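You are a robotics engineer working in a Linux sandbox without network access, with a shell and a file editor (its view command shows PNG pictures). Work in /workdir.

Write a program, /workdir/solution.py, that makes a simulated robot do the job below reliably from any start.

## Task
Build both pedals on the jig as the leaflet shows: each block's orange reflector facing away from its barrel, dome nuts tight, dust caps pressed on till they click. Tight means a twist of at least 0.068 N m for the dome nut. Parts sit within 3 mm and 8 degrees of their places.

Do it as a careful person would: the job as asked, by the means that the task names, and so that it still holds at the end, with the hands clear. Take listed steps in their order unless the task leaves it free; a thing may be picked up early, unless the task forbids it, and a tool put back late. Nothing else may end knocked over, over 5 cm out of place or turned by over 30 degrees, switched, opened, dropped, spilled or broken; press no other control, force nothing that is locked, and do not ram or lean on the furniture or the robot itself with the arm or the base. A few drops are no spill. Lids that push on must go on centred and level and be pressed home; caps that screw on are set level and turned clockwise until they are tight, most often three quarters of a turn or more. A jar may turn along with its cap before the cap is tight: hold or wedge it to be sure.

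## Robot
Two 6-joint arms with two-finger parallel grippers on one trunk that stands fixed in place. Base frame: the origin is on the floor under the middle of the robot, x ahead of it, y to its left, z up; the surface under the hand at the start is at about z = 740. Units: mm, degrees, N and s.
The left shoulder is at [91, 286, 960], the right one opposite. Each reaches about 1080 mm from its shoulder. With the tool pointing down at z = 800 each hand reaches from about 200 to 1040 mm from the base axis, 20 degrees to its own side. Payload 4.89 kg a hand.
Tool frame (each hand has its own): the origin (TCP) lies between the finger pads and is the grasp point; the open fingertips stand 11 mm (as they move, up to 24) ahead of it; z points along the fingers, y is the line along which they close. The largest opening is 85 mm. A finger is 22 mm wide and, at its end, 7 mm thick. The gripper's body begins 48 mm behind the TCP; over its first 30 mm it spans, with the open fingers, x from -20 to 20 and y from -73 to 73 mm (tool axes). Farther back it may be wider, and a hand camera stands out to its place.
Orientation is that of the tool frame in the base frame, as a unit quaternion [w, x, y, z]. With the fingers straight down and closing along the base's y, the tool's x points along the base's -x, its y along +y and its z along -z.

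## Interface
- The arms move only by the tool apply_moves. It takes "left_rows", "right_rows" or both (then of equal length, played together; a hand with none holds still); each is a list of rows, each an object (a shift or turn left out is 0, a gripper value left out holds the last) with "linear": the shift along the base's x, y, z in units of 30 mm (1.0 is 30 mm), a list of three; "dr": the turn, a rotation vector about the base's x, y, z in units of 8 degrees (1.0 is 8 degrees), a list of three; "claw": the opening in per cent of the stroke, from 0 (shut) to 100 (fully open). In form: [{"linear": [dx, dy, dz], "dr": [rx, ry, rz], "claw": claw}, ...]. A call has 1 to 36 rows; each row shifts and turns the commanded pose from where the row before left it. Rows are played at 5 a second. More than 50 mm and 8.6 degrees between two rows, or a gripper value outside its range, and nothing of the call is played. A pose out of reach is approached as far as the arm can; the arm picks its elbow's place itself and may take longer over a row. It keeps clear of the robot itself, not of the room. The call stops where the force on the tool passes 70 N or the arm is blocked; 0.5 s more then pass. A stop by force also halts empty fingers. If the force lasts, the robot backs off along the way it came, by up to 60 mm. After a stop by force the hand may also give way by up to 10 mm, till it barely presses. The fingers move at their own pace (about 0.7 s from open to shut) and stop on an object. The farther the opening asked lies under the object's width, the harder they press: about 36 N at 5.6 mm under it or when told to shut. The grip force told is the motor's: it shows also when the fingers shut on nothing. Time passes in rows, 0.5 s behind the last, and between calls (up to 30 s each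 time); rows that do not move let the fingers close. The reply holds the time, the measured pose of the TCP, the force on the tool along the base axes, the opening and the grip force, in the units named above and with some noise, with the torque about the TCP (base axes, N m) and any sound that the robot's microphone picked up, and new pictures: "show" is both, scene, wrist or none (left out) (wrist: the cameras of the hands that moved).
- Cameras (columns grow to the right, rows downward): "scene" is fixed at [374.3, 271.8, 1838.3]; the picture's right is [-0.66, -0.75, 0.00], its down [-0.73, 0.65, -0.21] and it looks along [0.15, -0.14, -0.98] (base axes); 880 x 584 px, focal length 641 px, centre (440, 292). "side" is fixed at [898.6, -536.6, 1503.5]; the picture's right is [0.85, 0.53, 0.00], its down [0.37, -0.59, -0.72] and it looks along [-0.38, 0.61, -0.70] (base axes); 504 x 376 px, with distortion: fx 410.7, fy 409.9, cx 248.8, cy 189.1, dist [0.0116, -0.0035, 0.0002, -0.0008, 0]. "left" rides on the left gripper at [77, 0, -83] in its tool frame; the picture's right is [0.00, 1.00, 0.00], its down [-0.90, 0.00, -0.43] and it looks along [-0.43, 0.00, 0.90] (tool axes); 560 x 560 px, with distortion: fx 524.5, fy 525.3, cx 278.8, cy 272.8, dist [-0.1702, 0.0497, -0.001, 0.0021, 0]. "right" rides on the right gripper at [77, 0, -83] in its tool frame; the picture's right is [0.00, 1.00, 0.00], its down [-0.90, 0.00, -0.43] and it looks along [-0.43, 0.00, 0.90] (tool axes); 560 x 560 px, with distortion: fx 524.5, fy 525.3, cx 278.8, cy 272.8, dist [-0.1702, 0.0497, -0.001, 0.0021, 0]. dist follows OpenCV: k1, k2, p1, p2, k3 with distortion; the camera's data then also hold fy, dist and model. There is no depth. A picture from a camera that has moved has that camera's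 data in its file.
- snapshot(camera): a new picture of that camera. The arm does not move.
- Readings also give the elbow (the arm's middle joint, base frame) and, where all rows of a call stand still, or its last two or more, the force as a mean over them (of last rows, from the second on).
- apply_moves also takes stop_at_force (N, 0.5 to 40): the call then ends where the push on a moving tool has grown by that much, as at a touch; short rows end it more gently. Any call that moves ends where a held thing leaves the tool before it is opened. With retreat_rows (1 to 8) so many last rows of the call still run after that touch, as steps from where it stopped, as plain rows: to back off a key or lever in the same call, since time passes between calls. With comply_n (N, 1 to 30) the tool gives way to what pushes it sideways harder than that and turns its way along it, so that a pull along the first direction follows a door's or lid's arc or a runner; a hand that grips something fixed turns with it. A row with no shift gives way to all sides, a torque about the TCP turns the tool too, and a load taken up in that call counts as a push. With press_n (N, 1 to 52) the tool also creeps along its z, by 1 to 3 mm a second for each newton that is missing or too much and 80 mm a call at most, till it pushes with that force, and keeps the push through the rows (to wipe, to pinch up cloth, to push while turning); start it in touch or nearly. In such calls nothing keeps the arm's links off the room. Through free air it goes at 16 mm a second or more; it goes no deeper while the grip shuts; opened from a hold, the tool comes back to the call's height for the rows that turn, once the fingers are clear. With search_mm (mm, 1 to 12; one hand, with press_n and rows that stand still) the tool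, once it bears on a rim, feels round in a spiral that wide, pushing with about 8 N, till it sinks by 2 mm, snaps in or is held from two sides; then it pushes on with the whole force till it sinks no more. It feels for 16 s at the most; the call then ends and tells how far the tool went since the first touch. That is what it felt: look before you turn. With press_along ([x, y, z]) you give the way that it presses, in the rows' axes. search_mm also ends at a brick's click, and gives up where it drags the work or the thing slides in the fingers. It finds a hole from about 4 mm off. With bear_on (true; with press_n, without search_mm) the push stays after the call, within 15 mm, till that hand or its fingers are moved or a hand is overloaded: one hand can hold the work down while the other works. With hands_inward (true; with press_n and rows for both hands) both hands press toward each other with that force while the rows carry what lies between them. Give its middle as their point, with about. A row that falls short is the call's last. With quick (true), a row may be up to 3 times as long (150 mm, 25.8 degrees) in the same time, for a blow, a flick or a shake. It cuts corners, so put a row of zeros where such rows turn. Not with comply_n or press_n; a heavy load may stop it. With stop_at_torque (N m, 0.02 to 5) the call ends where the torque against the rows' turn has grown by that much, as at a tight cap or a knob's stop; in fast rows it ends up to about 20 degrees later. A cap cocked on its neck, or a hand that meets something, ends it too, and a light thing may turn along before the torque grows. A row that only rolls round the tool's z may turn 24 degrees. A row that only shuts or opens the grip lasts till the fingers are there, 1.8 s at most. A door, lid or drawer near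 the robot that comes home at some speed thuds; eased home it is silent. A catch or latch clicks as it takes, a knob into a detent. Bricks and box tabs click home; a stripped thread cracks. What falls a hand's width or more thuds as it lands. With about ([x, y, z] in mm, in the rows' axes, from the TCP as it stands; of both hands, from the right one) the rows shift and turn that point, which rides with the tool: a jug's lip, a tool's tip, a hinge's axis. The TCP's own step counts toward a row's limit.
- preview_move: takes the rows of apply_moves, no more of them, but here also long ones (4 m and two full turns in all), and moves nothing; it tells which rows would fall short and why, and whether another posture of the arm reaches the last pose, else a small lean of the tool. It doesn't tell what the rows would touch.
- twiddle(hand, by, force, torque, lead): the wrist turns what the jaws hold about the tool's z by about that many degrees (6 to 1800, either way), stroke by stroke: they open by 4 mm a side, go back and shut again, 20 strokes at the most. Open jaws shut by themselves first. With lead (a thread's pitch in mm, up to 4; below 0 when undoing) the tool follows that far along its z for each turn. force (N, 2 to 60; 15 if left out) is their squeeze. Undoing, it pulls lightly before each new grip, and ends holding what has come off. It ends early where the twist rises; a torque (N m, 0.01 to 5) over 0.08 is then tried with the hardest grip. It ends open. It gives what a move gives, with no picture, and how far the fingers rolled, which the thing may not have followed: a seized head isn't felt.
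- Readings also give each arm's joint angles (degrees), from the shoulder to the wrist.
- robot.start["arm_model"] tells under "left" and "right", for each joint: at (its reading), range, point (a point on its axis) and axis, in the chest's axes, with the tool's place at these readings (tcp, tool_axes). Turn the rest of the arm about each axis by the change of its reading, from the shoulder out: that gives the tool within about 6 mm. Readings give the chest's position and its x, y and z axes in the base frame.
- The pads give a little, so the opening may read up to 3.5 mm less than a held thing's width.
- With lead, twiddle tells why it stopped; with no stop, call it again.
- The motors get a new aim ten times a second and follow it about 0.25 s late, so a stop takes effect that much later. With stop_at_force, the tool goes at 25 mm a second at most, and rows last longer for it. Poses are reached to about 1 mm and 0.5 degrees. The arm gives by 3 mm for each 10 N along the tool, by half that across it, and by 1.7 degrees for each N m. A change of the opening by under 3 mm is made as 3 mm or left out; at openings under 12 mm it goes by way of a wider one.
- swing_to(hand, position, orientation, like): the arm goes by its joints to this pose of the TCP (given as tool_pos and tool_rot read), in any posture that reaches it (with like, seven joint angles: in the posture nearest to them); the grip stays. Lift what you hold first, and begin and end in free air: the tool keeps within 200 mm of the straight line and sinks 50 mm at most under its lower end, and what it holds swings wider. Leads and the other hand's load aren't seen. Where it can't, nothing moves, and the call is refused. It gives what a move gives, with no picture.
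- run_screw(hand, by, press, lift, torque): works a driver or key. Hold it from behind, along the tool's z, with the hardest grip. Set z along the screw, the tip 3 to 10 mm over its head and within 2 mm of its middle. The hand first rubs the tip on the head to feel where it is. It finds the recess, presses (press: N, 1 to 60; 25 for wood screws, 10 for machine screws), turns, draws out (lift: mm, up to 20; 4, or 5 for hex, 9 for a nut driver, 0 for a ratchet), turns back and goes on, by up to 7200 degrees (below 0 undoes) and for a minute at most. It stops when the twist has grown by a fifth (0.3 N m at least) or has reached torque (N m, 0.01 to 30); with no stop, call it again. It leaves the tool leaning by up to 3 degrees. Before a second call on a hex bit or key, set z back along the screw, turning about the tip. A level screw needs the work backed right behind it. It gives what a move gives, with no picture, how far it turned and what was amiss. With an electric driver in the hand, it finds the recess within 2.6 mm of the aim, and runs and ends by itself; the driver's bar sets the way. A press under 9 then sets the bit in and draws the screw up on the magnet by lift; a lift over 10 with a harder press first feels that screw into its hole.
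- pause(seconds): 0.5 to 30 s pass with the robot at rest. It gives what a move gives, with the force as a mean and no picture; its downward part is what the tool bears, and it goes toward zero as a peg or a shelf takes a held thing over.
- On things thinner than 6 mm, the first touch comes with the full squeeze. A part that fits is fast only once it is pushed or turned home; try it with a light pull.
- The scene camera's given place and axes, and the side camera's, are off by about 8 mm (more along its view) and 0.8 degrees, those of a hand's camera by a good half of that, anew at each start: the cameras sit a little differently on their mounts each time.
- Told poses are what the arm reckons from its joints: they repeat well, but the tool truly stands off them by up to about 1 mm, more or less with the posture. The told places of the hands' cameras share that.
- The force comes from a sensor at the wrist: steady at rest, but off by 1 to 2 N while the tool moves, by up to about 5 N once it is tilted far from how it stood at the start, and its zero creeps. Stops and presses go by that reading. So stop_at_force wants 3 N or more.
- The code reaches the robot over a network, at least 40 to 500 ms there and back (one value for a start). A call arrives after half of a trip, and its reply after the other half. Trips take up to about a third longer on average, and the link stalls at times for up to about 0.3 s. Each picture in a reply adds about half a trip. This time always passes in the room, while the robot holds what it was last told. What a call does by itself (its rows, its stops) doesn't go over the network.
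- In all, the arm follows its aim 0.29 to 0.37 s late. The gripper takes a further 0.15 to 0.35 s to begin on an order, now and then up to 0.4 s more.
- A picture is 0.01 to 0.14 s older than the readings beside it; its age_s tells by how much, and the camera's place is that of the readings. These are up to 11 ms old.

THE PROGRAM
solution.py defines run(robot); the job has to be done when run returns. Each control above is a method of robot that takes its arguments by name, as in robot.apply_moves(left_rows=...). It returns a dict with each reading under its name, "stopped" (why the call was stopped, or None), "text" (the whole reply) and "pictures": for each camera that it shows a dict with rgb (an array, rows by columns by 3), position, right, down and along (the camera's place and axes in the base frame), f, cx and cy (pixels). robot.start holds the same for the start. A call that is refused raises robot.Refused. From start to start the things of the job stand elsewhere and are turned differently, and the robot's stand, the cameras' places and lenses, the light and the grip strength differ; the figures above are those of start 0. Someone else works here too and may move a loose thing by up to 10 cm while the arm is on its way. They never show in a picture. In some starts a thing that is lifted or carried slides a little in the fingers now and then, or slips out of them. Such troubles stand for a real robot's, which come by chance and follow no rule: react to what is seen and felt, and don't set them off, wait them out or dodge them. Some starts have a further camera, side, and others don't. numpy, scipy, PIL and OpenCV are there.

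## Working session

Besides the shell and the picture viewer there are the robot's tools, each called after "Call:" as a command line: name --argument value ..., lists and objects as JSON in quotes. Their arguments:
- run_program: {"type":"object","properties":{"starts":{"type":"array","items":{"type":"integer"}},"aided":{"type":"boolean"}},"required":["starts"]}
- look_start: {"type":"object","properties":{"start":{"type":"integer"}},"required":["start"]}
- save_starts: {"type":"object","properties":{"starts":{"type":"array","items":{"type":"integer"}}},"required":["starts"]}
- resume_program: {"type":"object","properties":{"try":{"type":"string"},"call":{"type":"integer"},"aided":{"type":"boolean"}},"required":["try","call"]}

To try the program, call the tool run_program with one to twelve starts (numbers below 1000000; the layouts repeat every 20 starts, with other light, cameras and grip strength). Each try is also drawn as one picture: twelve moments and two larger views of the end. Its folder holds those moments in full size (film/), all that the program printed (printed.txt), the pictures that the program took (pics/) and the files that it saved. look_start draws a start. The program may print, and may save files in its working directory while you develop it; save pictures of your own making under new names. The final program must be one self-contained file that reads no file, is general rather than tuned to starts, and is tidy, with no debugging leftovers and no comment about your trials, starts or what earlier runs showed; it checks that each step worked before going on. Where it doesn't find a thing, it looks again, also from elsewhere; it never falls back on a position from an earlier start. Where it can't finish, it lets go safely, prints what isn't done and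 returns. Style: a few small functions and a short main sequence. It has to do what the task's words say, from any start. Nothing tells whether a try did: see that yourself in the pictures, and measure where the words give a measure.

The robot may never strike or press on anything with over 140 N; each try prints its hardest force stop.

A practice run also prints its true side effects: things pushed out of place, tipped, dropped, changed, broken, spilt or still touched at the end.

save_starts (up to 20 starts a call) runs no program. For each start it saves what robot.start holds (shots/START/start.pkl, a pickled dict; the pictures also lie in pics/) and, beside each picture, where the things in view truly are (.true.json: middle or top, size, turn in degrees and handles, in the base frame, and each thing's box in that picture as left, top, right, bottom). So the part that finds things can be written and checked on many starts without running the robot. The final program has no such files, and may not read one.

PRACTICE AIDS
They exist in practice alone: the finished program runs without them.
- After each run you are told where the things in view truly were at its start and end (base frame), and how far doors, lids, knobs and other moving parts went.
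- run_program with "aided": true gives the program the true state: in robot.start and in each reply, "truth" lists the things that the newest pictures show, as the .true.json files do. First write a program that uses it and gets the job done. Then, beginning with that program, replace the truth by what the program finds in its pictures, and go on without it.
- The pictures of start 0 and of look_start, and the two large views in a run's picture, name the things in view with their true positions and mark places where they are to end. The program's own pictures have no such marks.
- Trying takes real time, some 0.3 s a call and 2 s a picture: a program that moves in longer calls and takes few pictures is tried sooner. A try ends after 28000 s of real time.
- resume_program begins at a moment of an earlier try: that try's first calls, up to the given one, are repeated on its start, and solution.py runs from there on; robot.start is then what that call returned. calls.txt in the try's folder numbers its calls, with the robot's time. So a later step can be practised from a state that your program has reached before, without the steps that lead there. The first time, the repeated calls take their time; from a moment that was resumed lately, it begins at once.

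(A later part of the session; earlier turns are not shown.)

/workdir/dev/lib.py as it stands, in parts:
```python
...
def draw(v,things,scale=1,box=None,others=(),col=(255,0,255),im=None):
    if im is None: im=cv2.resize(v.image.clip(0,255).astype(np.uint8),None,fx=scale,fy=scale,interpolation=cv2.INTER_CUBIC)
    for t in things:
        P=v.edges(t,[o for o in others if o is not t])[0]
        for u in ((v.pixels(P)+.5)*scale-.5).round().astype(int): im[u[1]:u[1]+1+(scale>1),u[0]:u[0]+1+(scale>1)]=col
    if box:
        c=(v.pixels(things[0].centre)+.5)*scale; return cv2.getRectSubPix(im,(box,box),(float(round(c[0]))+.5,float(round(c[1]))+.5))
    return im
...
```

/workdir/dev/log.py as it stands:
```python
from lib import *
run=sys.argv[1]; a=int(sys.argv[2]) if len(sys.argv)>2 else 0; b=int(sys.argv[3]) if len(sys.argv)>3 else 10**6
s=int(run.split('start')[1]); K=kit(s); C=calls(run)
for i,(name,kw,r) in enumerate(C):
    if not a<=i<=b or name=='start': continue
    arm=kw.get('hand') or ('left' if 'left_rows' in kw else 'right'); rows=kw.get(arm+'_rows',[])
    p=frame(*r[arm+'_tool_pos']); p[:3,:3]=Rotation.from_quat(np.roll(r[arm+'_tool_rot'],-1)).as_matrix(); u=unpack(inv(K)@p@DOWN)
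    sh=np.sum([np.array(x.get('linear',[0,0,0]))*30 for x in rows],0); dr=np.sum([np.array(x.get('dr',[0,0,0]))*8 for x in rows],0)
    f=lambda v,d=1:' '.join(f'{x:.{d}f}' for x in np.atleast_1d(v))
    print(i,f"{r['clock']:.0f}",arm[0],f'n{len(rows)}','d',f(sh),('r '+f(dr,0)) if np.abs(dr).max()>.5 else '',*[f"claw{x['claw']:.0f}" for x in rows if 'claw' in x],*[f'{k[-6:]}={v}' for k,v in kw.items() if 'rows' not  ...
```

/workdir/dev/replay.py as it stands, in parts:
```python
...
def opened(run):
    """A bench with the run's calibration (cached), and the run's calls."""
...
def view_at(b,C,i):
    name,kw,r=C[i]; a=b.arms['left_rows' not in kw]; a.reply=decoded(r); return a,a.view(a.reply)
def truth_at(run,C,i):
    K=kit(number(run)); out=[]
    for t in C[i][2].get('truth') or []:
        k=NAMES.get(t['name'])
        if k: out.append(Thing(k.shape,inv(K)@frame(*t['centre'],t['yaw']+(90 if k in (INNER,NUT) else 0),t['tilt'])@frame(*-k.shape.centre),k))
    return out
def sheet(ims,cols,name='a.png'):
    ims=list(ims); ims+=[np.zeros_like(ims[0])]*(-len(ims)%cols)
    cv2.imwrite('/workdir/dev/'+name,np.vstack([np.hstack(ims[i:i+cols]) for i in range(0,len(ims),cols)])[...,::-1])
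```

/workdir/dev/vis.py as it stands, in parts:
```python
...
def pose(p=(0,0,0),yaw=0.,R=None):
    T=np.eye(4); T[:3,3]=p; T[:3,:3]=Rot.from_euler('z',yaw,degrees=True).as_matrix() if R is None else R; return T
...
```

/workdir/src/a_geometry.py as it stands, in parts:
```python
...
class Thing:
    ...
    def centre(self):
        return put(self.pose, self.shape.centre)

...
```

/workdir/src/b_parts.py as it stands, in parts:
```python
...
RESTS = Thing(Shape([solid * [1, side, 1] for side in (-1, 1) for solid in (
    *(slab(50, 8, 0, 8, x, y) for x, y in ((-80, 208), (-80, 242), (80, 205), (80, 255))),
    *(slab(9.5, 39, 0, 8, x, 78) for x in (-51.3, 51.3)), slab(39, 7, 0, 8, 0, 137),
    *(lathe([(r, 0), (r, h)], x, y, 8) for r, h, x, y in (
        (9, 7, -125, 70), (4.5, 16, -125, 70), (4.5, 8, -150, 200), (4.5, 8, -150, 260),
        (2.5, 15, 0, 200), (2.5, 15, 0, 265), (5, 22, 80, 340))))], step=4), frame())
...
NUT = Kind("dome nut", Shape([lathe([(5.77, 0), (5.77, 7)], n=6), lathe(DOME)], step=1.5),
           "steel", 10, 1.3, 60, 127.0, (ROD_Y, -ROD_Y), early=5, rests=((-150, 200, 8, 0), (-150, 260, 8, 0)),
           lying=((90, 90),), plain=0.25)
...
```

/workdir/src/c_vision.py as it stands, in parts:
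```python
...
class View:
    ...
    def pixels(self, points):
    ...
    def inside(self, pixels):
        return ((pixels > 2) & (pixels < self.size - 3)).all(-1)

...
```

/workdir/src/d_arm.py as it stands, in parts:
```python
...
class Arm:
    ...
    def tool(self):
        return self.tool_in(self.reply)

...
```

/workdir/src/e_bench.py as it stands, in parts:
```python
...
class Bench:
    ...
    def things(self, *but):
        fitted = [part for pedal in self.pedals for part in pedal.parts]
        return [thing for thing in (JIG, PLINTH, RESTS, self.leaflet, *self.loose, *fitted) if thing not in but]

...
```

```bash
cd /workdir/dev && python3 log.py 010_start4 > /tmp/l4.txt; awk '$2>=1019 && $2<=1245' /tmp/l4.txt | cut -c1-170; awk '$2>=1535 && $2<=1640' /tmp/l4.txt | cut -c1-190
```

```text
507 1020 l n1 d 0.0 0.0 0.0  show=wrist | @ 8.3 96.9 216.2 -115.3 0.0 -0.3 F 0.2 -1.3 -0.2 Tz 0.0 g 85.1 0.0  
508 1024 l n15 d -309.7 378.7 84.8 r 0 -0 115 | @ -301.1 474.6 301.3 -0.2 0.1 -0.1 F 0.1 -0.8 0.3 Tz 0.0 g 85.1 0.1  
509 1027 r n12 d 149.9 363.7 -164.7 r -1 0 4 | @ -151.4 -200.2 134.5 4.2 0.2 -0.3 F -0.2 -0.3 0.2 Tz 0.0 g 84.9 0.0  
510 1028 r n1 d 0.0 0.0 0.0  show=wrist | @ -151.6 -200.6 134.5 4.2 0.1 -0.2 F -0.9 -0.1 0.4 Tz 0.02 g 84.9 0.1  
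511 1031 r n6 d 6.9 0.5 0.2 r 0 -0 -12 | @ -144.1 -199.5 134.6 -7.3 -0.1 -0.3 F -0.6 0.2 0.4 Tz 0.03 g 84.9 0.1  
512 1032 r n1 d 0.0 0.0 0.0  show=wrist | @ -144.0 -199.5 134.8 -7.3 -0.1 -0.3 F -0.7 0.3 0.2 Tz 0.03 g 84.9 0.1  
513 1034 r n6 d -6.8 0.1 -0.1 r 0 0 13 | @ -150.8 -199.6 135.0 5.5 -0.0 0.0 F -0.5 0.2 0.2 Tz 0.02 g 84.9 0.1  
514 1035 r n1 d 0.0 0.0 0.0  show=wrist | @ -151.1 -199.5 134.9 5.5 -0.0 0.0 F 0.1 0.4 0.1 Tz 0.02 g 84.9 0.0  
515 1038 r n6 d 5.1 -0.4 -0.2 r 0 -0 -12 | @ -145.9 -200.3 134.6 -6.7 0.1 0.3 F -0.4 -0.1 0.8 Tz 0.04 g 84.9 0.1  
516 1039 r n1 d 0.0 0.0 0.0  show=wrist | @ -146.0 -200.3 134.6 -6.7 0.1 0.3 F -0.2 0.3 1.0 Tz 0.03 g 84.9 0.0  
517 1041 r n6 d -4.7 0.4 0.1 r -0 -0 13 | @ -150.2 -199.7 134.9 6.8 0.0 -0.3 F -0.4 -0.2 0.6 Tz 0.02 g 84.9 0.0  
518 1042 r n1 d 0.0 0.0 0.0  show=wrist | @ -150.3 -199.8 134.9 6.8 -0.1 -0.4 F -0.3 -0.3 0.9 Tz 0.01 g 84.9 0.1  
519 1044 r n6 d 5.6 -0.1 -0.2 r 0 0 -12 | @ -145.0 -199.7 134.5 -5.4 0.2 0.1 F -0.6 -0.2 0.5 Tz 0.03 g 84.9 0.1  
520 1046 r n1 d 0.0 0.0 0.0  show=wrist | @ -145.0 -199.7 134.7 -5.4 0.2 0.1 F -0.8 -0.2 0.3 Tz 0.03 g 84.9 0.1  
521 1048 r n6 d -5.9 0.0 0.0 r -0 -0 12 | @ -150.5 -199.9 134.4 6.9 -0.1 -0.1 F -0.4 -0.4 0.1 Tz 0.03 g 84.9 0.1  
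522 1049 r n1 d 0.0 0.0 0.0  show=wrist | @ -150.7 -199.9 134.3 6.9 -0.1 -0.0 F -0.5 -0.1 0.6 Tz 0.02 g 84.9 0.0  
523 1051 r n1 d 0.0 0.0 0.0  claw28 | @ -150.7 -199.9 134.4 6.9 -0.1 -0.0 F -0.4 -0.1 0.6 Tz 0.03 g 24.4 0.0  
524 1052 r n1 d 0.0 -0.3 0.0 r -0 0 -5 | @ -150.7 -199.9 134.4 2.1 -0.1 -0.0 F -0.5 0.5 0.0 Tz 0.01 g 24.4 0.0  
525 1057 r n21 d 0.0 -0.3 -101.7  _force=5.0 | @ -150.7 -200.2 33.9 2.1 -0.1 -0.0 F 0.2 0.5 -0.4 Tz 0.03 g 24.4 0.2  
526 1059 r n1 d 0.0 0.0 0.0  claw0 | @ -150.8 -200.2 33.8 2.1 -0.1 -0.0 F 0.0 0.4 -0.1 Tz 0.02 g 9.9 31.0  
527 1060 r n1 d 0.0 0.0 0.0  show=wrist | @ -150.8 -200.2 33.8 2.1 -0.1 -0.0 F 0.1 0.4 -0.3 Tz 0.02 g 9.9 30.4  
528 1062 r n4 d 0.0 0.0 25.0  | @ -150.7 -200.4 58.2 2.1 -0.1 -0.0 F -0.1 0.3 -0.7 Tz 0.01 g 9.9 31.2  
529 1065 r n13 d 150.2 156.4 132.4 r -0 0 58 | @ -0.8 -43.6 191.2 60.0 -0.1 0.2 F -0.4 -0.7 -0.2 Tz 0.01 g 9.9 30.7  
530 1066 r n1 d 0.0 0.0 0.0  show=wrist | @ -0.7 -43.9 191.3 59.9 -0.1 0.1 F -0.3 -0.3 0.2 Tz 0.02 g 9.9 30.9  
531 1068 r n2 d 0.0 -0.5 -26.7  | @ -0.1 -44.5 164.0 60.4 0.0 -0.3 F -0.4 0.5 -0.3 Tz 0.01 g 9.9 31.6  
532 1069 r n3 d 0.0 0.0 -4.4  _force=5.0 | @ -0.4 -44.7 159.4 60.3 0.1 -0.1 F 0.2 0.6 -0.2 Tz 0.02 g 9.9 31.1  
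533 1071 r n5 d 0.0 0.0 -4.3  _force=5.0 | @ -0.2 -44.1 158.4 60.3 0.0 -0.3 F -0.9 0.2 0.7 Tz 0.01 g 9.9 30.9 stopped in row 5 (right hand): the force on the tool changed
534 1072 r n1 d 0.0 0.0 0.0  | @ -0.2 -44.0 158.4 60.3 0.1 -0.1 F -0.7 -0.1 0.2 Tz 0.01 g 9.9 30.8  
535 1074 r n1 d 0.0 0.0 0.0  | @ -0.2 -44.0 158.4 60.3 0.0 -0.3 F -0.2 0.3 0.6 Tz 0.01 g 9.9 30.6  
536 1075 r n1 d 0.0 0.0 0.0  | @ -0.2 -44.0 158.4 60.3 0.0 -0.3 F -0.4 0.0 0.6 Tz 0.01 g 9.9 31.0  
537 1081 r n27 d -0.9 -0.5 -0.5 r 0 0 -180 torque=0.07 | @ -1.4 -45.3 158.2 -119.7 0.3 0.0 F 0.4 0.5 0.0 Tz 0.02 g 9.9 30.9  
538 1083 r n1 d 0.0 0.0 0.0  claw21 | @ -1.4 -45.3 158.2 -119.6 0.3 0.0 F 0.3 0.2 0.2 Tz 0.01 g 18.4 0.0  
539 1086 r n12 d 0.0 0.0 0.0 r 0 0 240 | @ -1.5 -45.2 158.5 120.3 0.1 0.1 F -0.4 -0.7 0.1 Tz 0.02 g 18.4 0.1  
540 1087 r n1 d 0.9 0.9 -0.6  | @ -0.3 -44.7 157.5 120.3 -0.0 0.0 F -0.9 -0.2 0.0 Tz 0.01 g 18.4 0.0  
541 1089 r n1 d 0.0 0.0 0.0  claw0 | @ -0.3 -44.7 157.5 120.3 -0.0 0.0 F -0.3 -0.1 -0.3 Tz 0.01 g 9.9 31.2  
542 1093 r n12 d -0.1 0.9 -0.7 r 0 0 -240 torque=0.07 | @ -1.1 -44.1 157.0 -119.7 -0.1 -0.2 F 0.0 -0.5 -0.3 Tz 0.04 g 9.9 31.1  
543 1094 r n1 d 0.0 0.0 0.0  claw21 | @ -1.0 -44.0 157.0 -119.7 -0.1 -0.2 F 0.3 -0.5 -0.7 Tz 0.03 g 18.4 0.1  
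544 1098 r n12 d 0.0 0.0 0.0 r 0 0 240 | @ -1.0 -43.9 157.0 120.3 -0.0 -0.3 F 0.0 0.0 0.2 Tz 0.02 g 18.4 0.1  
545 1099 r n1 d 0.4 -0.4 -0.3  | @ 0.0 -44.0 156.8 120.3 -0.0 -0.3 F -0.3 0.2 0.3 Tz 0.02 g 18.4 0.1  
546 1100 r n1 d 0.0 0.0 0.0  claw0 | @ 0.0 -44.0 156.8 120.3 0.3 0.2 F -0.3 0.0 -0.4 Tz 0.01 g 9.9 31.4  
547 1105 r n12 d -1.2 0.2 -0.7 r 0 -0 -240 torque=0.07 | @ -1.1 -43.6 156.2 -119.9 0.4 0.2 F 0.6 1.2 2.6 Tz 0.02 g 9.9 30.9  
548 1107 r n1 d 0.0 0.0 0.0  claw21 | @ -1.3 -44.4 155.0 -119.8 0.1 0.2 F 0.1 0.2 -0.1 Tz 0.03 g 18.4 0.0  
549 1110 r n12 d 0.0 0.0 0.0 r 0 0 240 | @ -1.3 -44.1 155.1 120.2 -0.0 0.2 F -0.5 0.2 -0.1 Tz 0.03 g 18.4 0.1  
550 1111 r n1 d 0.7 -0.2 0.8  | @ -0.6 -44.3 156.2 120.3 0.4 -0.1 F -0.5 0.4 -0.4 Tz 0.01 g 18.4 0.1  
551 1113 r n1 d 0.0 0.0 0.0  claw0 | @ -0.7 -44.2 156.1 120.3 0.5 -0.1 F -0.7 0.6 -0.3 Tz 0.01 g 9.9 30.9  
552 1116 r n12 d 0.0 -0.2 -0.7 r 0 0 -240 torque=0.07 | @ -0.6 -44.2 155.1 -120.0 0.2 -0.0 F -0.5 -0.4 0.0 Tz 0.02 g 9.9 30.7  
553 1118 r n1 d 0.0 0.0 0.0  claw21 | @ -0.6 -44.2 155.1 -120.0 0.2 -0.0 F -0.9 0.1 -0.3 Tz 0.02 g 18.4 0.1  
554 1121 r n12 d 0.0 0.0 0.0 r 0 0 240 | @ -0.6 -43.9 154.4 120.3 -0.0 0.0 F 0.0 0.1 -0.1 Tz 0.03 g 18.4 0.1  
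555 1122 r n1 d -0.0 -0.4 0.4  | @ -0.8 -44.8 155.2 119.7 -0.1 0.1 F -0.3 0.1 -0.4 Tz 0.03 g 18.4 0.2  
556 1124 r n1 d 0.0 0.0 0.0  claw0 | @ -0.8 -44.6 155.1 119.7 -0.0 0.0 F -0.2 0.5 -0.2 Tz 0.04 g 9.9 30.6  
557 1127 r n12 d 0.5 0.4 -0.7 r 0 0 -240 torque=0.07 | @ -0.3 -44.3 154.1 -120.0 -0.1 -0.1 F 0.4 -0.2 0.0 Tz 0.02 g 9.9 30.4  
558 1128 r n1 d 0.0 0.0 0.0  claw21 | @ -0.3 -44.3 154.1 -120.1 -0.1 -0.1 F -0.3 -0.3 0.1 Tz 0.01 g 18.4 0.0  
559 1132 r n12 d 0.0 0.0 0.0 r 0 0 240 | @ -0.4 -44.2 153.7 119.9 0.1 0.1 F -0.3 -0.1 -0.2 Tz 0.02 g 18.4 0.0  
560 1133 r n1 d -0.2 -0.1 0.1  | @ -0.4 -44.2 153.7 119.8 0.1 -0.1 F -0.2 0.1 0.2 Tz 0.02 g 18.4 0.1  
561 1135 r n1 d 0.0 0.0 0.0  claw0 | @ -0.4 -44.2 153.7 119.8 0.1 -0.1 F -0.6 -0.3 0.0 Tz 0.02 g 9.9 30.9  
562 1138 r n12 d -0.4 0.1 -0.7 r -0 0 -240 torque=0.07 | @ -0.9 -44.3 153.2 -120.1 -0.0 -0.2 F 0.0 -0.1 -0.1 Tz 0.03 g 9.9 30.9  
563 1139 r n1 d 0.0 0.0 0.0  claw21 | @ -0.9 -44.3 153.2 -120.1 -0.0 -0.2 F 0.0 0.3 -0.5 Tz 0.02 g 18.4 0.0  
564 1143 r n12 d 0.0 0.0 0.0 r 0 0 240 | @ -1.1 -44.3 152.9 120.0 -0.1 -0.1 F -0.5 -0.2 -0.3 Tz 0.02 g 18.4 0.0  
565 1144 r n1 d 0.5 0.0 0.0  | @ -1.1 -44.3 152.9 119.9 -0.1 -0.1 F -0.1 -0.1 -0.3 Tz 0.03 g 18.4 0.0  
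566 1145 r n1 d 0.0 0.0 0.0  claw0 | @ -0.3 -43.7 152.8 119.9 -0.0 -0.3 F -0.2 -0.2 0.0 Tz 0.02 g 9.9 30.1  
567 1149 r n12 d -1.0 -0.6 -0.4 r -0 0 -240 torque=0.07 | @ -1.2 -44.4 152.6 -120.1 0.3 -0.3 F 0.0 0.3 -0.2 Tz -0.01 g 9.9 31.0  
568 1151 r n1 d 0.0 0.0 0.0  claw21 | @ -1.2 -44.3 152.5 -120.0 0.3 -0.3 F 0.2 -0.2 -0.1 Tz -0.02 g 18.4 0.0  
569 1154 r n12 d 0.0 0.0 0.0 r 0 0 240 | @ -1.3 -44.3 153.1 119.9 0.3 -0.0 F -0.4 0.4 -0.3 Tz 0.02 g 18.4 0.0  
570 1155 r n1 d 0.7 0.0 -0.7  | @ -1.2 -44.3 152.0 119.8 0.3 -0.0 F 0.0 -0.1 -0.4 Tz 0.02 g 18.4 0.1  
571 1157 r n1 d 0.0 0.0 0.0  claw0 | @ -0.6 -44.9 151.8 119.8 -0.1 -0.4 F -0.8 0.1 -0.1 Tz 0.0 g 9.9 31.2  
572 1162 r n12 d 0.5 1.0 0.0 r -0 -0 -240 torque=0.07 | @ -0.4 -43.8 152.2 -119.9 0.1 0.1 F -0.1 -0.5 -0.2 Tz 0.02 g 9.9 30.8  
573 1165 r n1 d 0.0 0.0 0.0  claw21 | @ -0.3 -43.7 152.0 -119.9 0.1 0.1 F -0.5 0.5 0.2 Tz 0.01 g 18.4 0.1  
574 1168 r n12 d 0.0 0.0 0.0 r 0 0 240 | @ -0.3 -43.5 152.0 119.7 -0.3 0.2 F 0.2 0.3 0.2 Tz 0.0 g 18.4 0.1  
575 1169 r n1 d -0.3 -0.8 0.4  | @ -1.0 -44.4 152.9 120.2 0.1 -0.2 F -0.4 0.0 -0.3 Tz 0.0 g 18.4 0.1  
576 1171 r n1 d 0.0 0.0 0.0  claw0 | @ -0.9 -44.3 153.0 120.2 0.1 -0.2 F -0.3 -0.2 -0.1 Tz 0.02 g 9.9 30.8  
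577 1174 r n12 d 0.4 -0.2 -0.6 r -0 -0 -240 torque=0.07 | @ 0.5 -44.3 152.0 -119.7 0.2 -0.4 F 0.6 -0.4 -0.1 Tz 0.04 g 9.9 31.2  
578 1176 r n1 d 0.0 0.0 0.0  claw21 | @ 0.5 -44.3 152.0 -119.7 0.2 -0.4 F 0.0 0.0 -0.3 Tz 0.04 g 18.4 0.0  
579 1179 r n12 d 0.0 0.0 0.0 r 0 0 240 | @ 0.0 -44.7 152.3 120.3 0.0 -0.4 F 0.2 0.2 -0.4 Tz 0.02 g 18.4 0.0  
580 1180 r n1 d -0.6 0.4 0.1  | @ -0.9 -44.5 152.3 120.3 0.4 -0.1 F 0.1 0.2 -0.2 Tz 0.02 g 18.4 0.2  
581 1182 r n1 d 0.0 0.0 0.0  claw0 | @ -0.8 -44.5 152.3 120.3 0.4 -0.1 F -0.1 0.6 -0.4 Tz 0.03 g 9.9 30.6  
582 1184 r n12 d 0.5 0.2 0.0 r -0 -0 -240 torque=0.07 | @ -1.3 -44.1 152.1 49.2 0.3 0.1 F -3.1 0.5 -0.3 Tz -0.04 g 9.9 30.7 stopped in row 6 (right hand): the torque grew
583 1185 r n1 d 0.0 0.0 0.0 r 0 0 -4 | @ 0.0 -44.4 152.0 47.3 0.1 -0.3 F 0.8 0.2 -0.1 Tz 0.03 g 9.9 30.8  
584 1186 r n1 d 0.0 0.0 0.0  | @ 0.0 -44.3 152.0 47.3 0.2 -0.4 F 0.8 0.2 -0.4 Tz 0.02 g 9.9 31.1  
585 1187 r n1 d 0.0 0.0 0.0  | @ 0.0 -44.3 152.0 47.3 0.1 -0.3 F 0.8 0.2 -0.5 Tz 0.03 g 9.9 30.7  
586 1188 r n1 d 0.0 0.0 0.0  | @ -0.1 -44.3 152.0 47.3 0.1 -0.3 F 0.9 -0.2 -0.2 Tz 0.02 g 9.9 30.9  
587 1189 r n1 d 0.0 0.0 0.0 r 0 0 -4 | @ 0.2 -44.3 152.1 43.7 0.0 -0.4 F 1.1 0.3 -0.1 Tz 0.11 g 9.9 30.4  
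588 1190 r n1 d 0.0 0.0 0.0  | @ 0.2 -44.3 152.1 43.7 0.0 -0.4 F 0.7 0.5 0.2 Tz 0.09 g 9.9 30.6  
589 1191 r n1 d 0.0 0.0 0.0  | @ 0.2 -44.3 152.1 43.7 0.0 -0.4 F 0.8 0.4 0.0 Tz 0.08 g 9.9 31.5  
590 1192 r n1 d 0.0 0.0 0.0  | @ 0.2 -44.3 152.1 43.7 0.0 -0.4 F 0.9 0.4 0.0 Tz 0.07 g 9.9 31.1  
591 1194 r n1 d 0.0 0.0 0.0 r 0 0 -4 | @ 0.3 -44.2 152.0 39.4 0.1 -0.3 F 1.7 -0.3 -0.4 Tz 0.1 g 9.9 30.3  
592 1195 r n1 d 0.0 0.0 0.0  | @ 0.3 -44.2 152.0 39.4 0.1 -0.3 F 0.2 0.0 -0.4 Tz 0.06 g 9.9 31.1  
593 1196 r n1 d 0.0 0.0 0.0  | @ 0.3 -44.2 152.0 39.4 0.1 -0.3 F 0.4 -0.2 -0.5 Tz 0.06 g 9.9 31.0  
594 1197 r n1 d 0.0 0.0 0.0  | @ 0.3 -44.2 152.0 39.4 0.1 -0.3 F 0.3 0.4 -0.3 Tz 0.05 g 9.9 30.9  
595 1198 r n1 d 0.0 0.0 0.0 r 0 0 -4 | @ 0.3 -44.2 152.0 35.7 -0.0 -0.4 F 2.3 -0.9 0.1 Tz 0.17 g 9.9 30.6  
596 1199 r n1 d 0.0 0.0 0.0  | @ 0.3 -44.2 152.0 35.6 0.1 -0.3 F 2.3 -1.0 -0.1 Tz 0.12 g 9.9 30.5  
597 1200 r n1 d 0.0 0.0 0.0  | @ 0.2 -44.2 152.0 35.5 0.1 -0.2 F 2.6 -1.2 -0.6 Tz 0.12 g 9.9 30.6  
598 1202 r n1 d 0.0 0.0 0.0  | @ 0.2 -44.1 152.0 35.5 0.1 -0.2 F 2.0 -1.3 -0.3 Tz 0.11 g 9.9 31.4  
599 1203 r n1 d 0.0 0.0 0.0 r 0 0 -4 | @ 0.4 -44.1 152.0 31.6 0.1 -0.3 F 1.2 0.0 -0.5 Tz 0.19 g 9.9 31.3  
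600 1204 r n1 d 0.0 0.0 0.0  | @ 0.4 -44.1 152.0 31.4 0.1 -0.3 F 0.8 0.2 -0.1 Tz 0.12 g 9.9 30.7  
601 1205 r n1 d 0.0 0.0 0.0  | @ 0.4 -44.1 152.0 31.4 0.1 -0.3 F 0.4 0.3 0.0 Tz 0.1 g 9.9 30.4  
602 1206 r n1 d 0.0 0.0 0.0  | @ 0.4 -44.1 152.0 31.4 0.1 -0.3 F 0.7 0.5 0.0 Tz 0.1 g 9.9 31.1  
603 1207 r n1 d 0.0 0.0 0.0 r 0 0 -4 | @ 0.3 -44.1 152.1 27.7 -0.1 -0.4 F 2.5 -0.6 -0.1 Tz 0.2 g 10.3 30.5  
604 1208 r n1 d 0.0 0.0 0.0  | @ 0.2 -44.1 152.1 27.4 -0.1 -0.5 F 2.4 -0.8 -0.4 Tz 0.15 g 10.3 31.3  
605 1209 r n1 d 0.0 0.0 0.0  | @ 0.1 -44.1 152.1 27.4 -0.1 -0.5 F 2.3 -1.0 -0.5 Tz 0.11 g 10.3 31.2  
606 1210 r n1 d 0.0 0.0 0.0  | @ 0.0 -44.1 152.1 27.3 -0.1 -0.5 F 2.0 -1.1 -0.1 Tz 0.1 g 10.3 30.7  
607 1211 r n1 d 0.0 0.0 0.0 r 0 0 -4 | @ 0.3 -44.1 152.0 23.8 -0.0 -0.4 F 2.1 -0.4 -0.2 Tz 0.2 g 10.3 30.6  
608 1212 r n1 d 0.0 0.0 0.0  | @ 0.2 -44.1 152.0 23.7 -0.0 -0.4 F 2.2 -0.8 -0.2 Tz 0.14 g 10.3 31.0  
609 1214 r n1 d 0.0 0.0 0.0  | @ 0.2 -44.1 152.0 23.5 -0.0 -0.4 F 1.7 -0.4 -0.4 Tz 0.11 g 10.3 30.6  
610 1215 r n1 d 0.0 0.0 0.0  | @ 0.1 -44.1 152.0 23.5 -0.0 -0.4 F 2.0 -0.5 -0.2 Tz 0.1 g 10.3 31.1  
611 1216 r n1 d 0.0 0.0 0.0 r 0 0 -4 | @ 0.3 -44.0 152.0 19.7 -0.1 -0.4 F 0.3 0.4 -0.4 Tz 0.22 g 10.3 30.7  
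612 1217 r n1 d 0.0 0.0 0.0  | @ 0.3 -44.0 152.0 19.6 -0.1 -0.4 F 0.1 0.6 -0.2 Tz 0.12 g 10.3 31.1  
613 1218 r n1 d 0.0 0.0 0.0  | @ 0.3 -44.0 152.0 19.5 -0.1 -0.4 F 0.2 0.4 -0.3 Tz 0.11 g 10.3 30.8  
614 1219 r n1 d 0.0 0.0 0.0  | @ 0.3 -44.0 152.0 19.5 -0.1 -0.4 F 0.0 0.4 -0.2 Tz 0.1 g 10.3 31.1  
615 1220 r n1 d 0.0 0.0 0.0 r 0 0 -4 | @ 0.0 -44.3 152.2 15.6 -0.3 -0.4 F 2.5 0.8 0.3 Tz 0.21 g 10.3 30.9  
616 1221 r n1 d 0.0 0.0 0.0  | @ 0.2 -44.1 152.1 15.5 -0.1 -0.4 F 0.6 0.6 -0.3 Tz 0.13 g 10.3 30.5  
617 1222 r n1 d 0.0 0.0 0.0  | @ 0.2 -44.1 152.1 15.5 -0.1 -0.4 F 0.6 0.2 -0.2 Tz 0.1 g 10.3 31.0  
618 1224 r n1 d 0.0 0.0 0.0  | @ 0.2 -44.1 152.1 15.5 -0.1 -0.4 F 0.4 0.1 -0.3 Tz 0.09 g 10.3 30.7  
619 1225 r n1 d 0.0 0.0 0.0 r 0 0 -4 | @ 0.1 -44.0 152.0 11.6 0.0 -0.3 F 2.1 -0.6 -0.4 Tz 0.22 g 10.8 30.6  
620 1226 r n1 d 0.0 0.0 0.0  | @ 0.1 -43.9 152.0 11.4 0.1 -0.2 F 2.6 -0.6 -0.6 Tz 0.15 g 10.8 31.1  
621 1227 r n1 d 0.0 0.0 0.0  | @ 0.0 -43.9 152.0 11.4 0.1 -0.2 F 2.2 -1.0 -0.2 Tz 0.12 g 10.8 30.8  
622 1228 r n1 d 0.0 0.0 0.0  | @ 0.0 -43.9 152.0 11.4 0.1 -0.2 F 1.9 -1.0 -0.7 Tz 0.1 g 10.8 31.0  
623 1229 r n1 d 0.0 0.0 0.0 r 0 0 -4 | @ 0.0 -43.7 151.9 7.6 0.1 -0.3 F 0.6 0.1 -0.5 Tz 0.21 g 10.8 30.5  
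624 1230 r n1 d 0.0 0.0 0.0  | @ 0.1 -43.8 152.0 7.5 0.1 -0.2 F -0.1 0.3 -0.4 Tz 0.12 g 10.8 31.0  
625 1231 r n1 d 0.0 0.0 0.0  | @ 0.1 -43.8 152.0 7.5 0.1 -0.2 F -0.2 0.2 -0.4 Tz 0.1 g 10.8 31.0  
626 1232 r n1 d 0.0 0.0 0.0  | @ 0.1 -43.8 152.0 7.5 0.1 -0.2 F 0.3 0.4 -0.4 Tz 0.1 g 10.8 31.0  
627 1234 r n1 d 0.0 0.0 0.0 r 0 0 -4 | @ 0.1 -44.0 152.1 3.7 0.0 -0.1 F 0.1 0.9 0.1 Tz 0.2 g 11.3 30.6  
628 1235 r n1 d 0.0 0.0 0.0  | @ 0.0 -43.9 152.0 3.6 0.0 -0.2 F 0.0 0.5 0.0 Tz 0.12 g 11.3 30.8  
629 1236 r n1 d 0.0 0.0 0.0  | @ 0.0 -43.9 152.0 3.6 0.0 -0.2 F 0.6 0.3 0.0 Tz 0.11 g 11.3 30.4  
630 1237 r n1 d 0.0 0.0 0.0  | @ 0.0 -43.9 152.0 3.6 0.0 -0.2 F -0.1 0.6 -0.1 Tz 0.1 g 11.3 30.9  
631 1238 r n1 d 0.0 0.0 0.0  claw21 | @ 0.1 -43.9 152.0 3.3 0.0 -0.2 F -0.6 0.5 0.1 Tz 0.02 g 17.9 0.0  
632 1240 r n2 d 0.0 0.0 32.7  | @ -0.2 -44.2 184.9 3.3 0.0 -0.2 F -0.1 0.2 -1.2 Tz 0.01 g 17.9 0.0  
633 1242 r n1 d 0.0 0.0 0.0  claw100 | @ -0.2 -44.4 184.9 3.3 0.0 -0.2 F 0.1 0.3 -0.8 Tz 0.02 g 84.9 0.1  
634 1243 r n3 d -25.4 -32.3 29.8  | @ -25.6 -76.5 214.8 3.3 -0.1 -0.1 F 0.0 0.3 -0.6 Tz 0.02 g 84.9 0.1  
635 1244 r n1 d 0.0 0.0 0.0  show=wrist | @ -25.4 -76.3 214.7 3.3 0.0 -0.2 F -0.1 0.6 -0.5 Tz 0.02 g 84.9 0.1  
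808 1538 r n25 d -1.4 -0.1 -120.4  _force=5.0 | @ 97.9 -430.2 15.0 -74.7 -0.1 -0.1 F 0.2 -0.2 -0.4 Tz 0.04 g 34.7 0.1  
809 1540 r n1 d 0.0 0.0 0.0  claw0 | @ 97.9 -430.3 15.0 -74.8 0.3 0.2 F 0.1 -0.4 -0.1 Tz 0.04 g 20.5 30.8  
810 1541 r n1 d 0.0 0.0 0.0  show=wrist | @ 97.9 -430.3 15.0 -74.8 0.2 0.3 F -0.2 -0.6 0.0 Tz 0.04 g 20.5 30.7  
811 1543 r n4 d 0.0 0.0 25.0  | @ 97.5 -430.9 39.2 -74.8 0.3 0.2 F 0.1 0.3 -0.8 Tz 0.03 g 20.5 31.3  
812 1548 r n22 d -98.6 355.6 160.9 r -0 -1 143 | @ -1.4 -74.8 199.9 67.7 -0.3 -0.1 F 0.4 -0.9 -0.6 Tz 0.04 g 20.5 31.4  
813 1549 r n1 d 0.0 0.0 0.0  show=wrist | @ -1.3 -75.1 199.8 67.7 -0.3 -0.1 F 0.4 -0.5 -0.4 Tz 0.04 g 20.5 30.7  
814 1551 r n2 d 0.6 0.2 -25.7 r -0 0 1 | @ 0.1 -74.9 173.9 68.8 -0.3 -0.0 F -0.1 0.3 0.7 Tz 0.05 g 20.5 30.8  
815 1553 r n9 d 0.0 0.0 -12.8  _force=5.0 | @ -1.2 -74.9 167.5 68.8 -0.3 -0.0 F -0.3 -0.9 0.4 Tz 0.04 g 20.5 30.7 stopped in row 8 (right hand): the force on the tool changed by as much as w
816 1555 r n5 d 0.0 0.0 -6.4  _force=5.0 | @ -1.1 -75.3 167.3 68.8 -0.3 -0.0 F -0.6 -0.6 -0.1 Tz 0.04 g 20.5 31.1 stopped in row 4 (right hand): the force on the tool changed by as much as w
817 1556 r n3 d 0.0 0.0 32.8  | @ -1.0 -74.7 200.4 68.8 -0.3 -0.0 F 0.1 -0.1 -0.7 Tz 0.03 g 20.5 31.3  
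818 1557 r n1 d 0.0 0.0 0.0  show=wrist | @ -0.8 -74.6 200.4 68.8 -0.3 -0.0 F 0.1 0.1 -0.9 Tz 0.03 g 20.5 31.1  
819 1559 r n2 d 0.0 -0.5 -26.3  | @ -0.5 -74.5 174.4 68.2 0.2 0.1 F 0.1 0.0 0.6 Tz 0.04 g 20.5 30.3  
820 1561 r n9 d 0.0 0.0 -13.3  _force=5.0 | @ -1.5 -75.2 166.9 68.2 0.2 0.1 F -1.1 -0.1 0.4 Tz 0.04 g 20.5 30.7 stopped in row 8 (right hand): the force on the tool changed by as much as was
821 1563 r n4 d 0.0 0.0 -5.8  _force=5.0 | @ -1.5 -75.7 166.1 68.2 0.2 0.1 F -1.0 -0.7 -0.7 Tz 0.03 g 20.5 30.9 stopped in row 4 (right hand): the force on the tool changed by as much as was
822 1564 r n4 d 0.0 0.0 -5.0  _force=5.0 | @ -1.6 -75.3 166.6 68.2 0.2 0.1 F -0.8 -0.3 0.0 Tz 0.04 g 20.5 30.7 stopped in row 3 (right hand): the force on the tool changed by as much as was 
823 1566 r n3 d 0.0 0.0 33.5  | @ -0.4 -75.1 200.5 68.2 0.2 0.1 F -0.1 -0.1 -1.3 Tz 0.02 g 20.5 30.9  
824 1567 r n1 d 0.0 0.0 0.0  show=wrist | @ -0.3 -75.0 200.2 68.2 0.2 0.1 F -0.1 -0.2 -0.9 Tz 0.02 g 20.5 30.3  
825 1568 r n2 d -0.4 0.0 -26.1  | @ -1.2 -74.7 174.3 68.8 0.2 0.1 F 0.0 -0.1 0.2 Tz 0.05 g 20.5 30.6  
826 1571 r n9 d 0.0 0.0 -13.2  _force=5.0 | @ -1.4 -75.2 166.5 68.8 0.2 0.1 F -0.4 -0.7 -0.1 Tz 0.03 g 20.5 30.4 stopped in row 9 (right hand): the force on the tool changed by as much as wa
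827 1572 r n4 d 0.0 0.0 -5.4  _force=5.0 | @ -1.5 -75.4 162.3 68.8 0.3 0.1 F -2.2 -3.1 1.0 Tz 0.03 g 20.5 30.6  
828 1575 r n7 d 0.0 0.0 -6.7  _force=5.0 | @ -1.5 -75.6 157.9 68.8 0.2 0.1 F -0.1 -0.6 1.1 Tz 0.04 g 20.5 30.5 stopped in row 7 (right hand): the force on the tool changed by as much as was 
829 1576 r n1 d 0.0 0.0 0.0  claw34 | @ -1.2 -74.7 157.9 68.8 0.2 0.1 F -0.3 0.1 -0.3 Tz 0.05 g 29.7 0.1  
830 1577 r n2 d 0.0 0.0 28.5  | @ -1.0 -74.7 186.2 68.8 0.2 0.1 F 0.1 0.1 -0.5 Tz 0.06 g 29.7 0.0  
831 1579 r n1 d 0.0 0.0 0.0  claw0 | @ -1.0 -74.7 186.4 68.8 0.2 0.1 F 0.0 0.0 -0.7 Tz 0.05 g 0.0 24.8  
832 1580 r n1 d 0.6 0.5 -10.5  | @ -0.2 -75.1 175.8 68.8 -0.3 0.1 F -0.1 0.0 -0.4 Tz 0.06 g 0.0 24.8  
833 1582 r n8 d -0.2 0.9 -10.9  _force=5.0 | @ -0.3 -73.3 170.2 68.8 0.2 0.1 F 0.1 -0.3 1.2 Tz 0.04 g 0.0 21.2 stopped in row 8 (right hand): the force on the tool changed by as much as was 
834 1584 r n1 d 0.0 0.0 -1.5  | @ -0.2 -73.3 170.0 68.8 0.2 -0.0 F -0.3 -0.4 4.1 Tz 0.04 g 0.0 21.5  
835 1585 r n1 d 0.0 0.0 -1.5  | @ -0.1 -73.3 170.0 68.8 0.2 -0.0 F -0.5 -0.4 6.5 Tz 0.04 g 0.0 20.6  
836 1586 r n1 d 0.0 0.0 -1.5  | @ 0.0 -73.3 169.9 68.8 0.2 -0.0 F -1.3 -0.9 8.6 Tz 0.04 g 0.0 21.0  
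837 1587 r n1 d 0.0 0.0 -1.5  | @ 0.1 -73.3 169.7 68.8 0.2 -0.0 F -2.2 -1.5 12.4 Tz 0.04 g 0.0 21.2  
838 1588 r n1 d 0.0 0.0 -1.5  | @ 0.1 -73.6 169.7 68.8 0.1 -0.1 F -1.6 -0.2 14.3 Tz 0.04 g 0.0 20.8  
839 1589 r n1 d 0.0 0.0 -1.5  | @ 0.1 -73.7 169.2 68.8 0.1 -0.1 F -3.0 -1.9 18.2 Tz 0.04 g 0.0 20.9  
840 1590 r n1 d 0.0 0.0 -1.5  | @ 0.3 -73.9 169.0 68.8 -0.1 -0.1 F -2.3 -0.1 20.0 Tz 0.03 g 0.0 20.8  
841 1591 r n1 d 0.0 0.0 -1.5  | @ 0.5 -73.7 168.4 68.8 0.1 -0.2 F -2.7 -3.2 20.9 Tz 0.04 g 0.0 21.2  snap
842 1593 r n3 d -0.9 -0.5 39.5  | @ -0.9 -74.6 197.2 68.8 0.2 0.1 F -0.4 -0.1 -0.5 Tz 0.02 g 0.0 24.9  
843 1595 r n1 d 0.0 0.0 0.0  claw100 | @ -0.8 -74.6 197.2 68.8 0.2 0.1 F 0.1 -0.4 -0.5 Tz 0.02 g 84.9 0.1  
844 1596 r n1 d -8.7 -22.9 17.5  | @ -10.1 -97.7 214.8 68.8 -0.4 0.2 F -0.4 0.0 -0.6 Tz 0.05 g 84.9 0.2  
845 1597 r n1 d 0.0 0.0 0.0  show=wrist | @ -9.9 -97.6 214.8 68.8 -0.3 0.1 F -0.5 0.2 -0.2 Tz 0.04 g 84.9 0.2  
846 1601 r n13 d -291.5 -466.8 84.9 r -0 0 -69 | @ -300.9 -563.9 299.4 0.3 -0.0 0.1 F 0.5 0.4 -0.5 Tz 0.06 g 84.9 0.1  
847 1603 l n1 d 0.0 0.0 0.0  claw47 | @ -301.2 475.4 301.7 0.1 0.2 -0.2 F 0.5 -2.1 -0.8 Tz 0.01 g 40.0 0.1  
848 1606 l n13 d 299.3 -400.9 -124.6 r -0 -0 -90 | @ -3.1 74.3 177.4 -89.8 -0.1 -0.1 F 0.1 -1.6 -0.2 Tz 0.03 g 40.0 0.1  
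849 1609 l n7 d 1.2 0.2 -30.3  _force=5.0 | @ -0.7 74.6 147.1 -90.4 -0.1 -0.1 F 0.5 -1.7 -0.7 Tz 0.02 g 40.0 0.0  
850 1610 l n1 d 0.0 0.0 0.0  claw0 | @ -0.7 74.7 147.4 -90.4 -0.2 0.0 F 0.2 -1.7 -0.3 Tz 0.03 g 26.0 30.8  
851 1612 l n1 d 0.0 0.0 0.0  claw40 | @ -0.7 74.7 147.4 -90.4 -0.2 0.0 F 0.4 -1.7 -0.5 Tz 0.02 g 34.5 0.0  
852 1613 l n2 d 0.0 0.0 40.0  | @ -1.0 74.5 187.8 -90.3 -0.1 -0.1 F 0.2 -1.8 -0.5 Tz -0.01 g 34.5 0.1  
853 1617 l n13 d -300.4 401.1 113.2 r 0 -0 90 | @ -301.2 475.1 301.0 0.0 -0.1 0.0 F 0.8 -1.8 -0.4 Tz 0.01 g 34.5 0.1  
854 1618 r n1 d 0.0 0.0 0.0  claw47 | @ -301.0 -564.3 299.5 0.0 -0.0 -0.1 F 0.4 0.2 -0.4 Tz 0.04 g 40.0 0.0  
855 1622 r n14 d 300.7 490.4 -123.7 r 0 0 90 | @ -1.0 -73.8 175.2 89.8 0.4 0.2 F 0.1 0.5 0.0 Tz 0.05 g 40.0 0.0  
856 1624 r n6 d 0.7 -0.1 -29.4  _force=5.0 | @ -0.1 -74.5 145.9 89.8 -0.2 0.1 F 0.0 -0.1 0.3 Tz 0.04 g 40.0 0.0  
857 1626 r n1 d 0.0 0.0 0.0  claw0 | @ -0.3 -74.5 146.0 89.8 -0.1 0.1 F -0.8 -0.6 0.4 Tz 0.04 g 26.0 30.9  
858 1628 r n1 d 0.0 0.0 0.0  claw40 | @ -0.3 -74.6 146.0 89.8 -0.2 0.1 F -0.2 -0.1 0.0 Tz 0.04 g 34.5 0.0  
859 1629 r n2 d 0.0 0.0 40.0  | @ -0.3 -74.2 186.4 89.8 -0.2 -0.1 F -0.3 -0.2 -0.3 Tz 0.03 g 34.5 0.0  
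860 1633 r n14 d -301.1 -490.2 113.3 r -0 0 -90 | @ -302.2 -563.7 298.7 0.3 -0.3 0.2 F 0.3 0.2 -0.3 Tz 0.04 g 34.5 0.0  
```

```bash
cd /workdir/dev && cat > t14.py <<'E'
from replay import *
ims=[]
def crop(v,things,at=None,scale=5,box=320):
    c=v.pixels(things[0].centre if at is None else np.array(at,float))
    im=draw(v,things,scale); return cv2.getRectSubPix(im,(box,box),tuple(float(x) for x in (c+.5)*scale))
for run,idx in (('010_start4',(510,512,514,527,530)),('010_start12',(423,440,442,447))):
    b,C=opened(run)
    for i in idx:
        a,v=view_at(b,C,i); T=[t for t in truth_at(run,C,i) if t.kind is NUT]
        t=min(T,key=lambda t:norm(t.centre[:2]-a.tool[:2,3]),default=None)
        if t and norm(t.centre[:2]-a.tool[:2,3])<15: ims.append(crop(v,[t]))
        else: ims.append(crop(v,[RESTS],(-150,200,6)))
run='010_start12'; b,C=opened(run)
for i in range(431,len(C)):
    if C[i][1].get('show'):
        a,v=view_at(b,C,i); T=[t for t in truth_at(run,C,i) if t.kind is NUT and t.centre[2]<60]
        print(i,[(t.centre.round(),round(np.degrees(np.arccos(t.pose[2,2])))) for t in T])
        for t in T:
            if v.inside(v.pixels(t.centre)) and len(ims)<18: ims.append(crop(v,[],t.centre))
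sheet(ims,6)
E
python3 t14.py
```

```text
434 [(array([-212.,  -25.,   -9.]), 90), (array([-150., -200.,   14.]), 0)]
436 [(array([-212.,  -25.,   -9.]), 90), (array([-150., -200.,   14.]), 0)]
438 [(array([-212.,  -25.,   -9.]), 90), (array([-150., -200.,   14.]), 0)]
440 [(array([-212.,  -25.,   -9.]), 90), (array([-150., -200.,   14.]), 0)]
442 [(array([-212.,  -25.,   -9.]), 90), (array([-150., -200.,   14.]), 0)]
447 [(array([-212.,  -25.,   -9.]), 90), (array([-150., -200.,   14.]), 0)]
453 [(array([-212.,  -25.,   -9.]), 89), (array([-125., -184.,   13.]), 89)]
455 [(array([-212.,  -25.,   -9.]), 89), (array([-125., -184.,   13.]), 89)]
457 [(array([-212.,  -25.,   -9.]), 89), (array([-125., -184.,   13.]), 89)]
459 [(array([-212.,  -25.,   -9.]), 89), (array([-125., -184.,   13.]), 89)]
461 [(array([-212.,  -25.,   -9.]), 89), (array([-125., -184.,   13.]), 89)]
463 [(array([-212.,  -25.,   -9.]), 89), (array([-125., -184.,   13.]), 89)]
465 [(array([-212.,  -25.,   -9.]), 89), (array([-125., -184.,   13.]), 89)]
```

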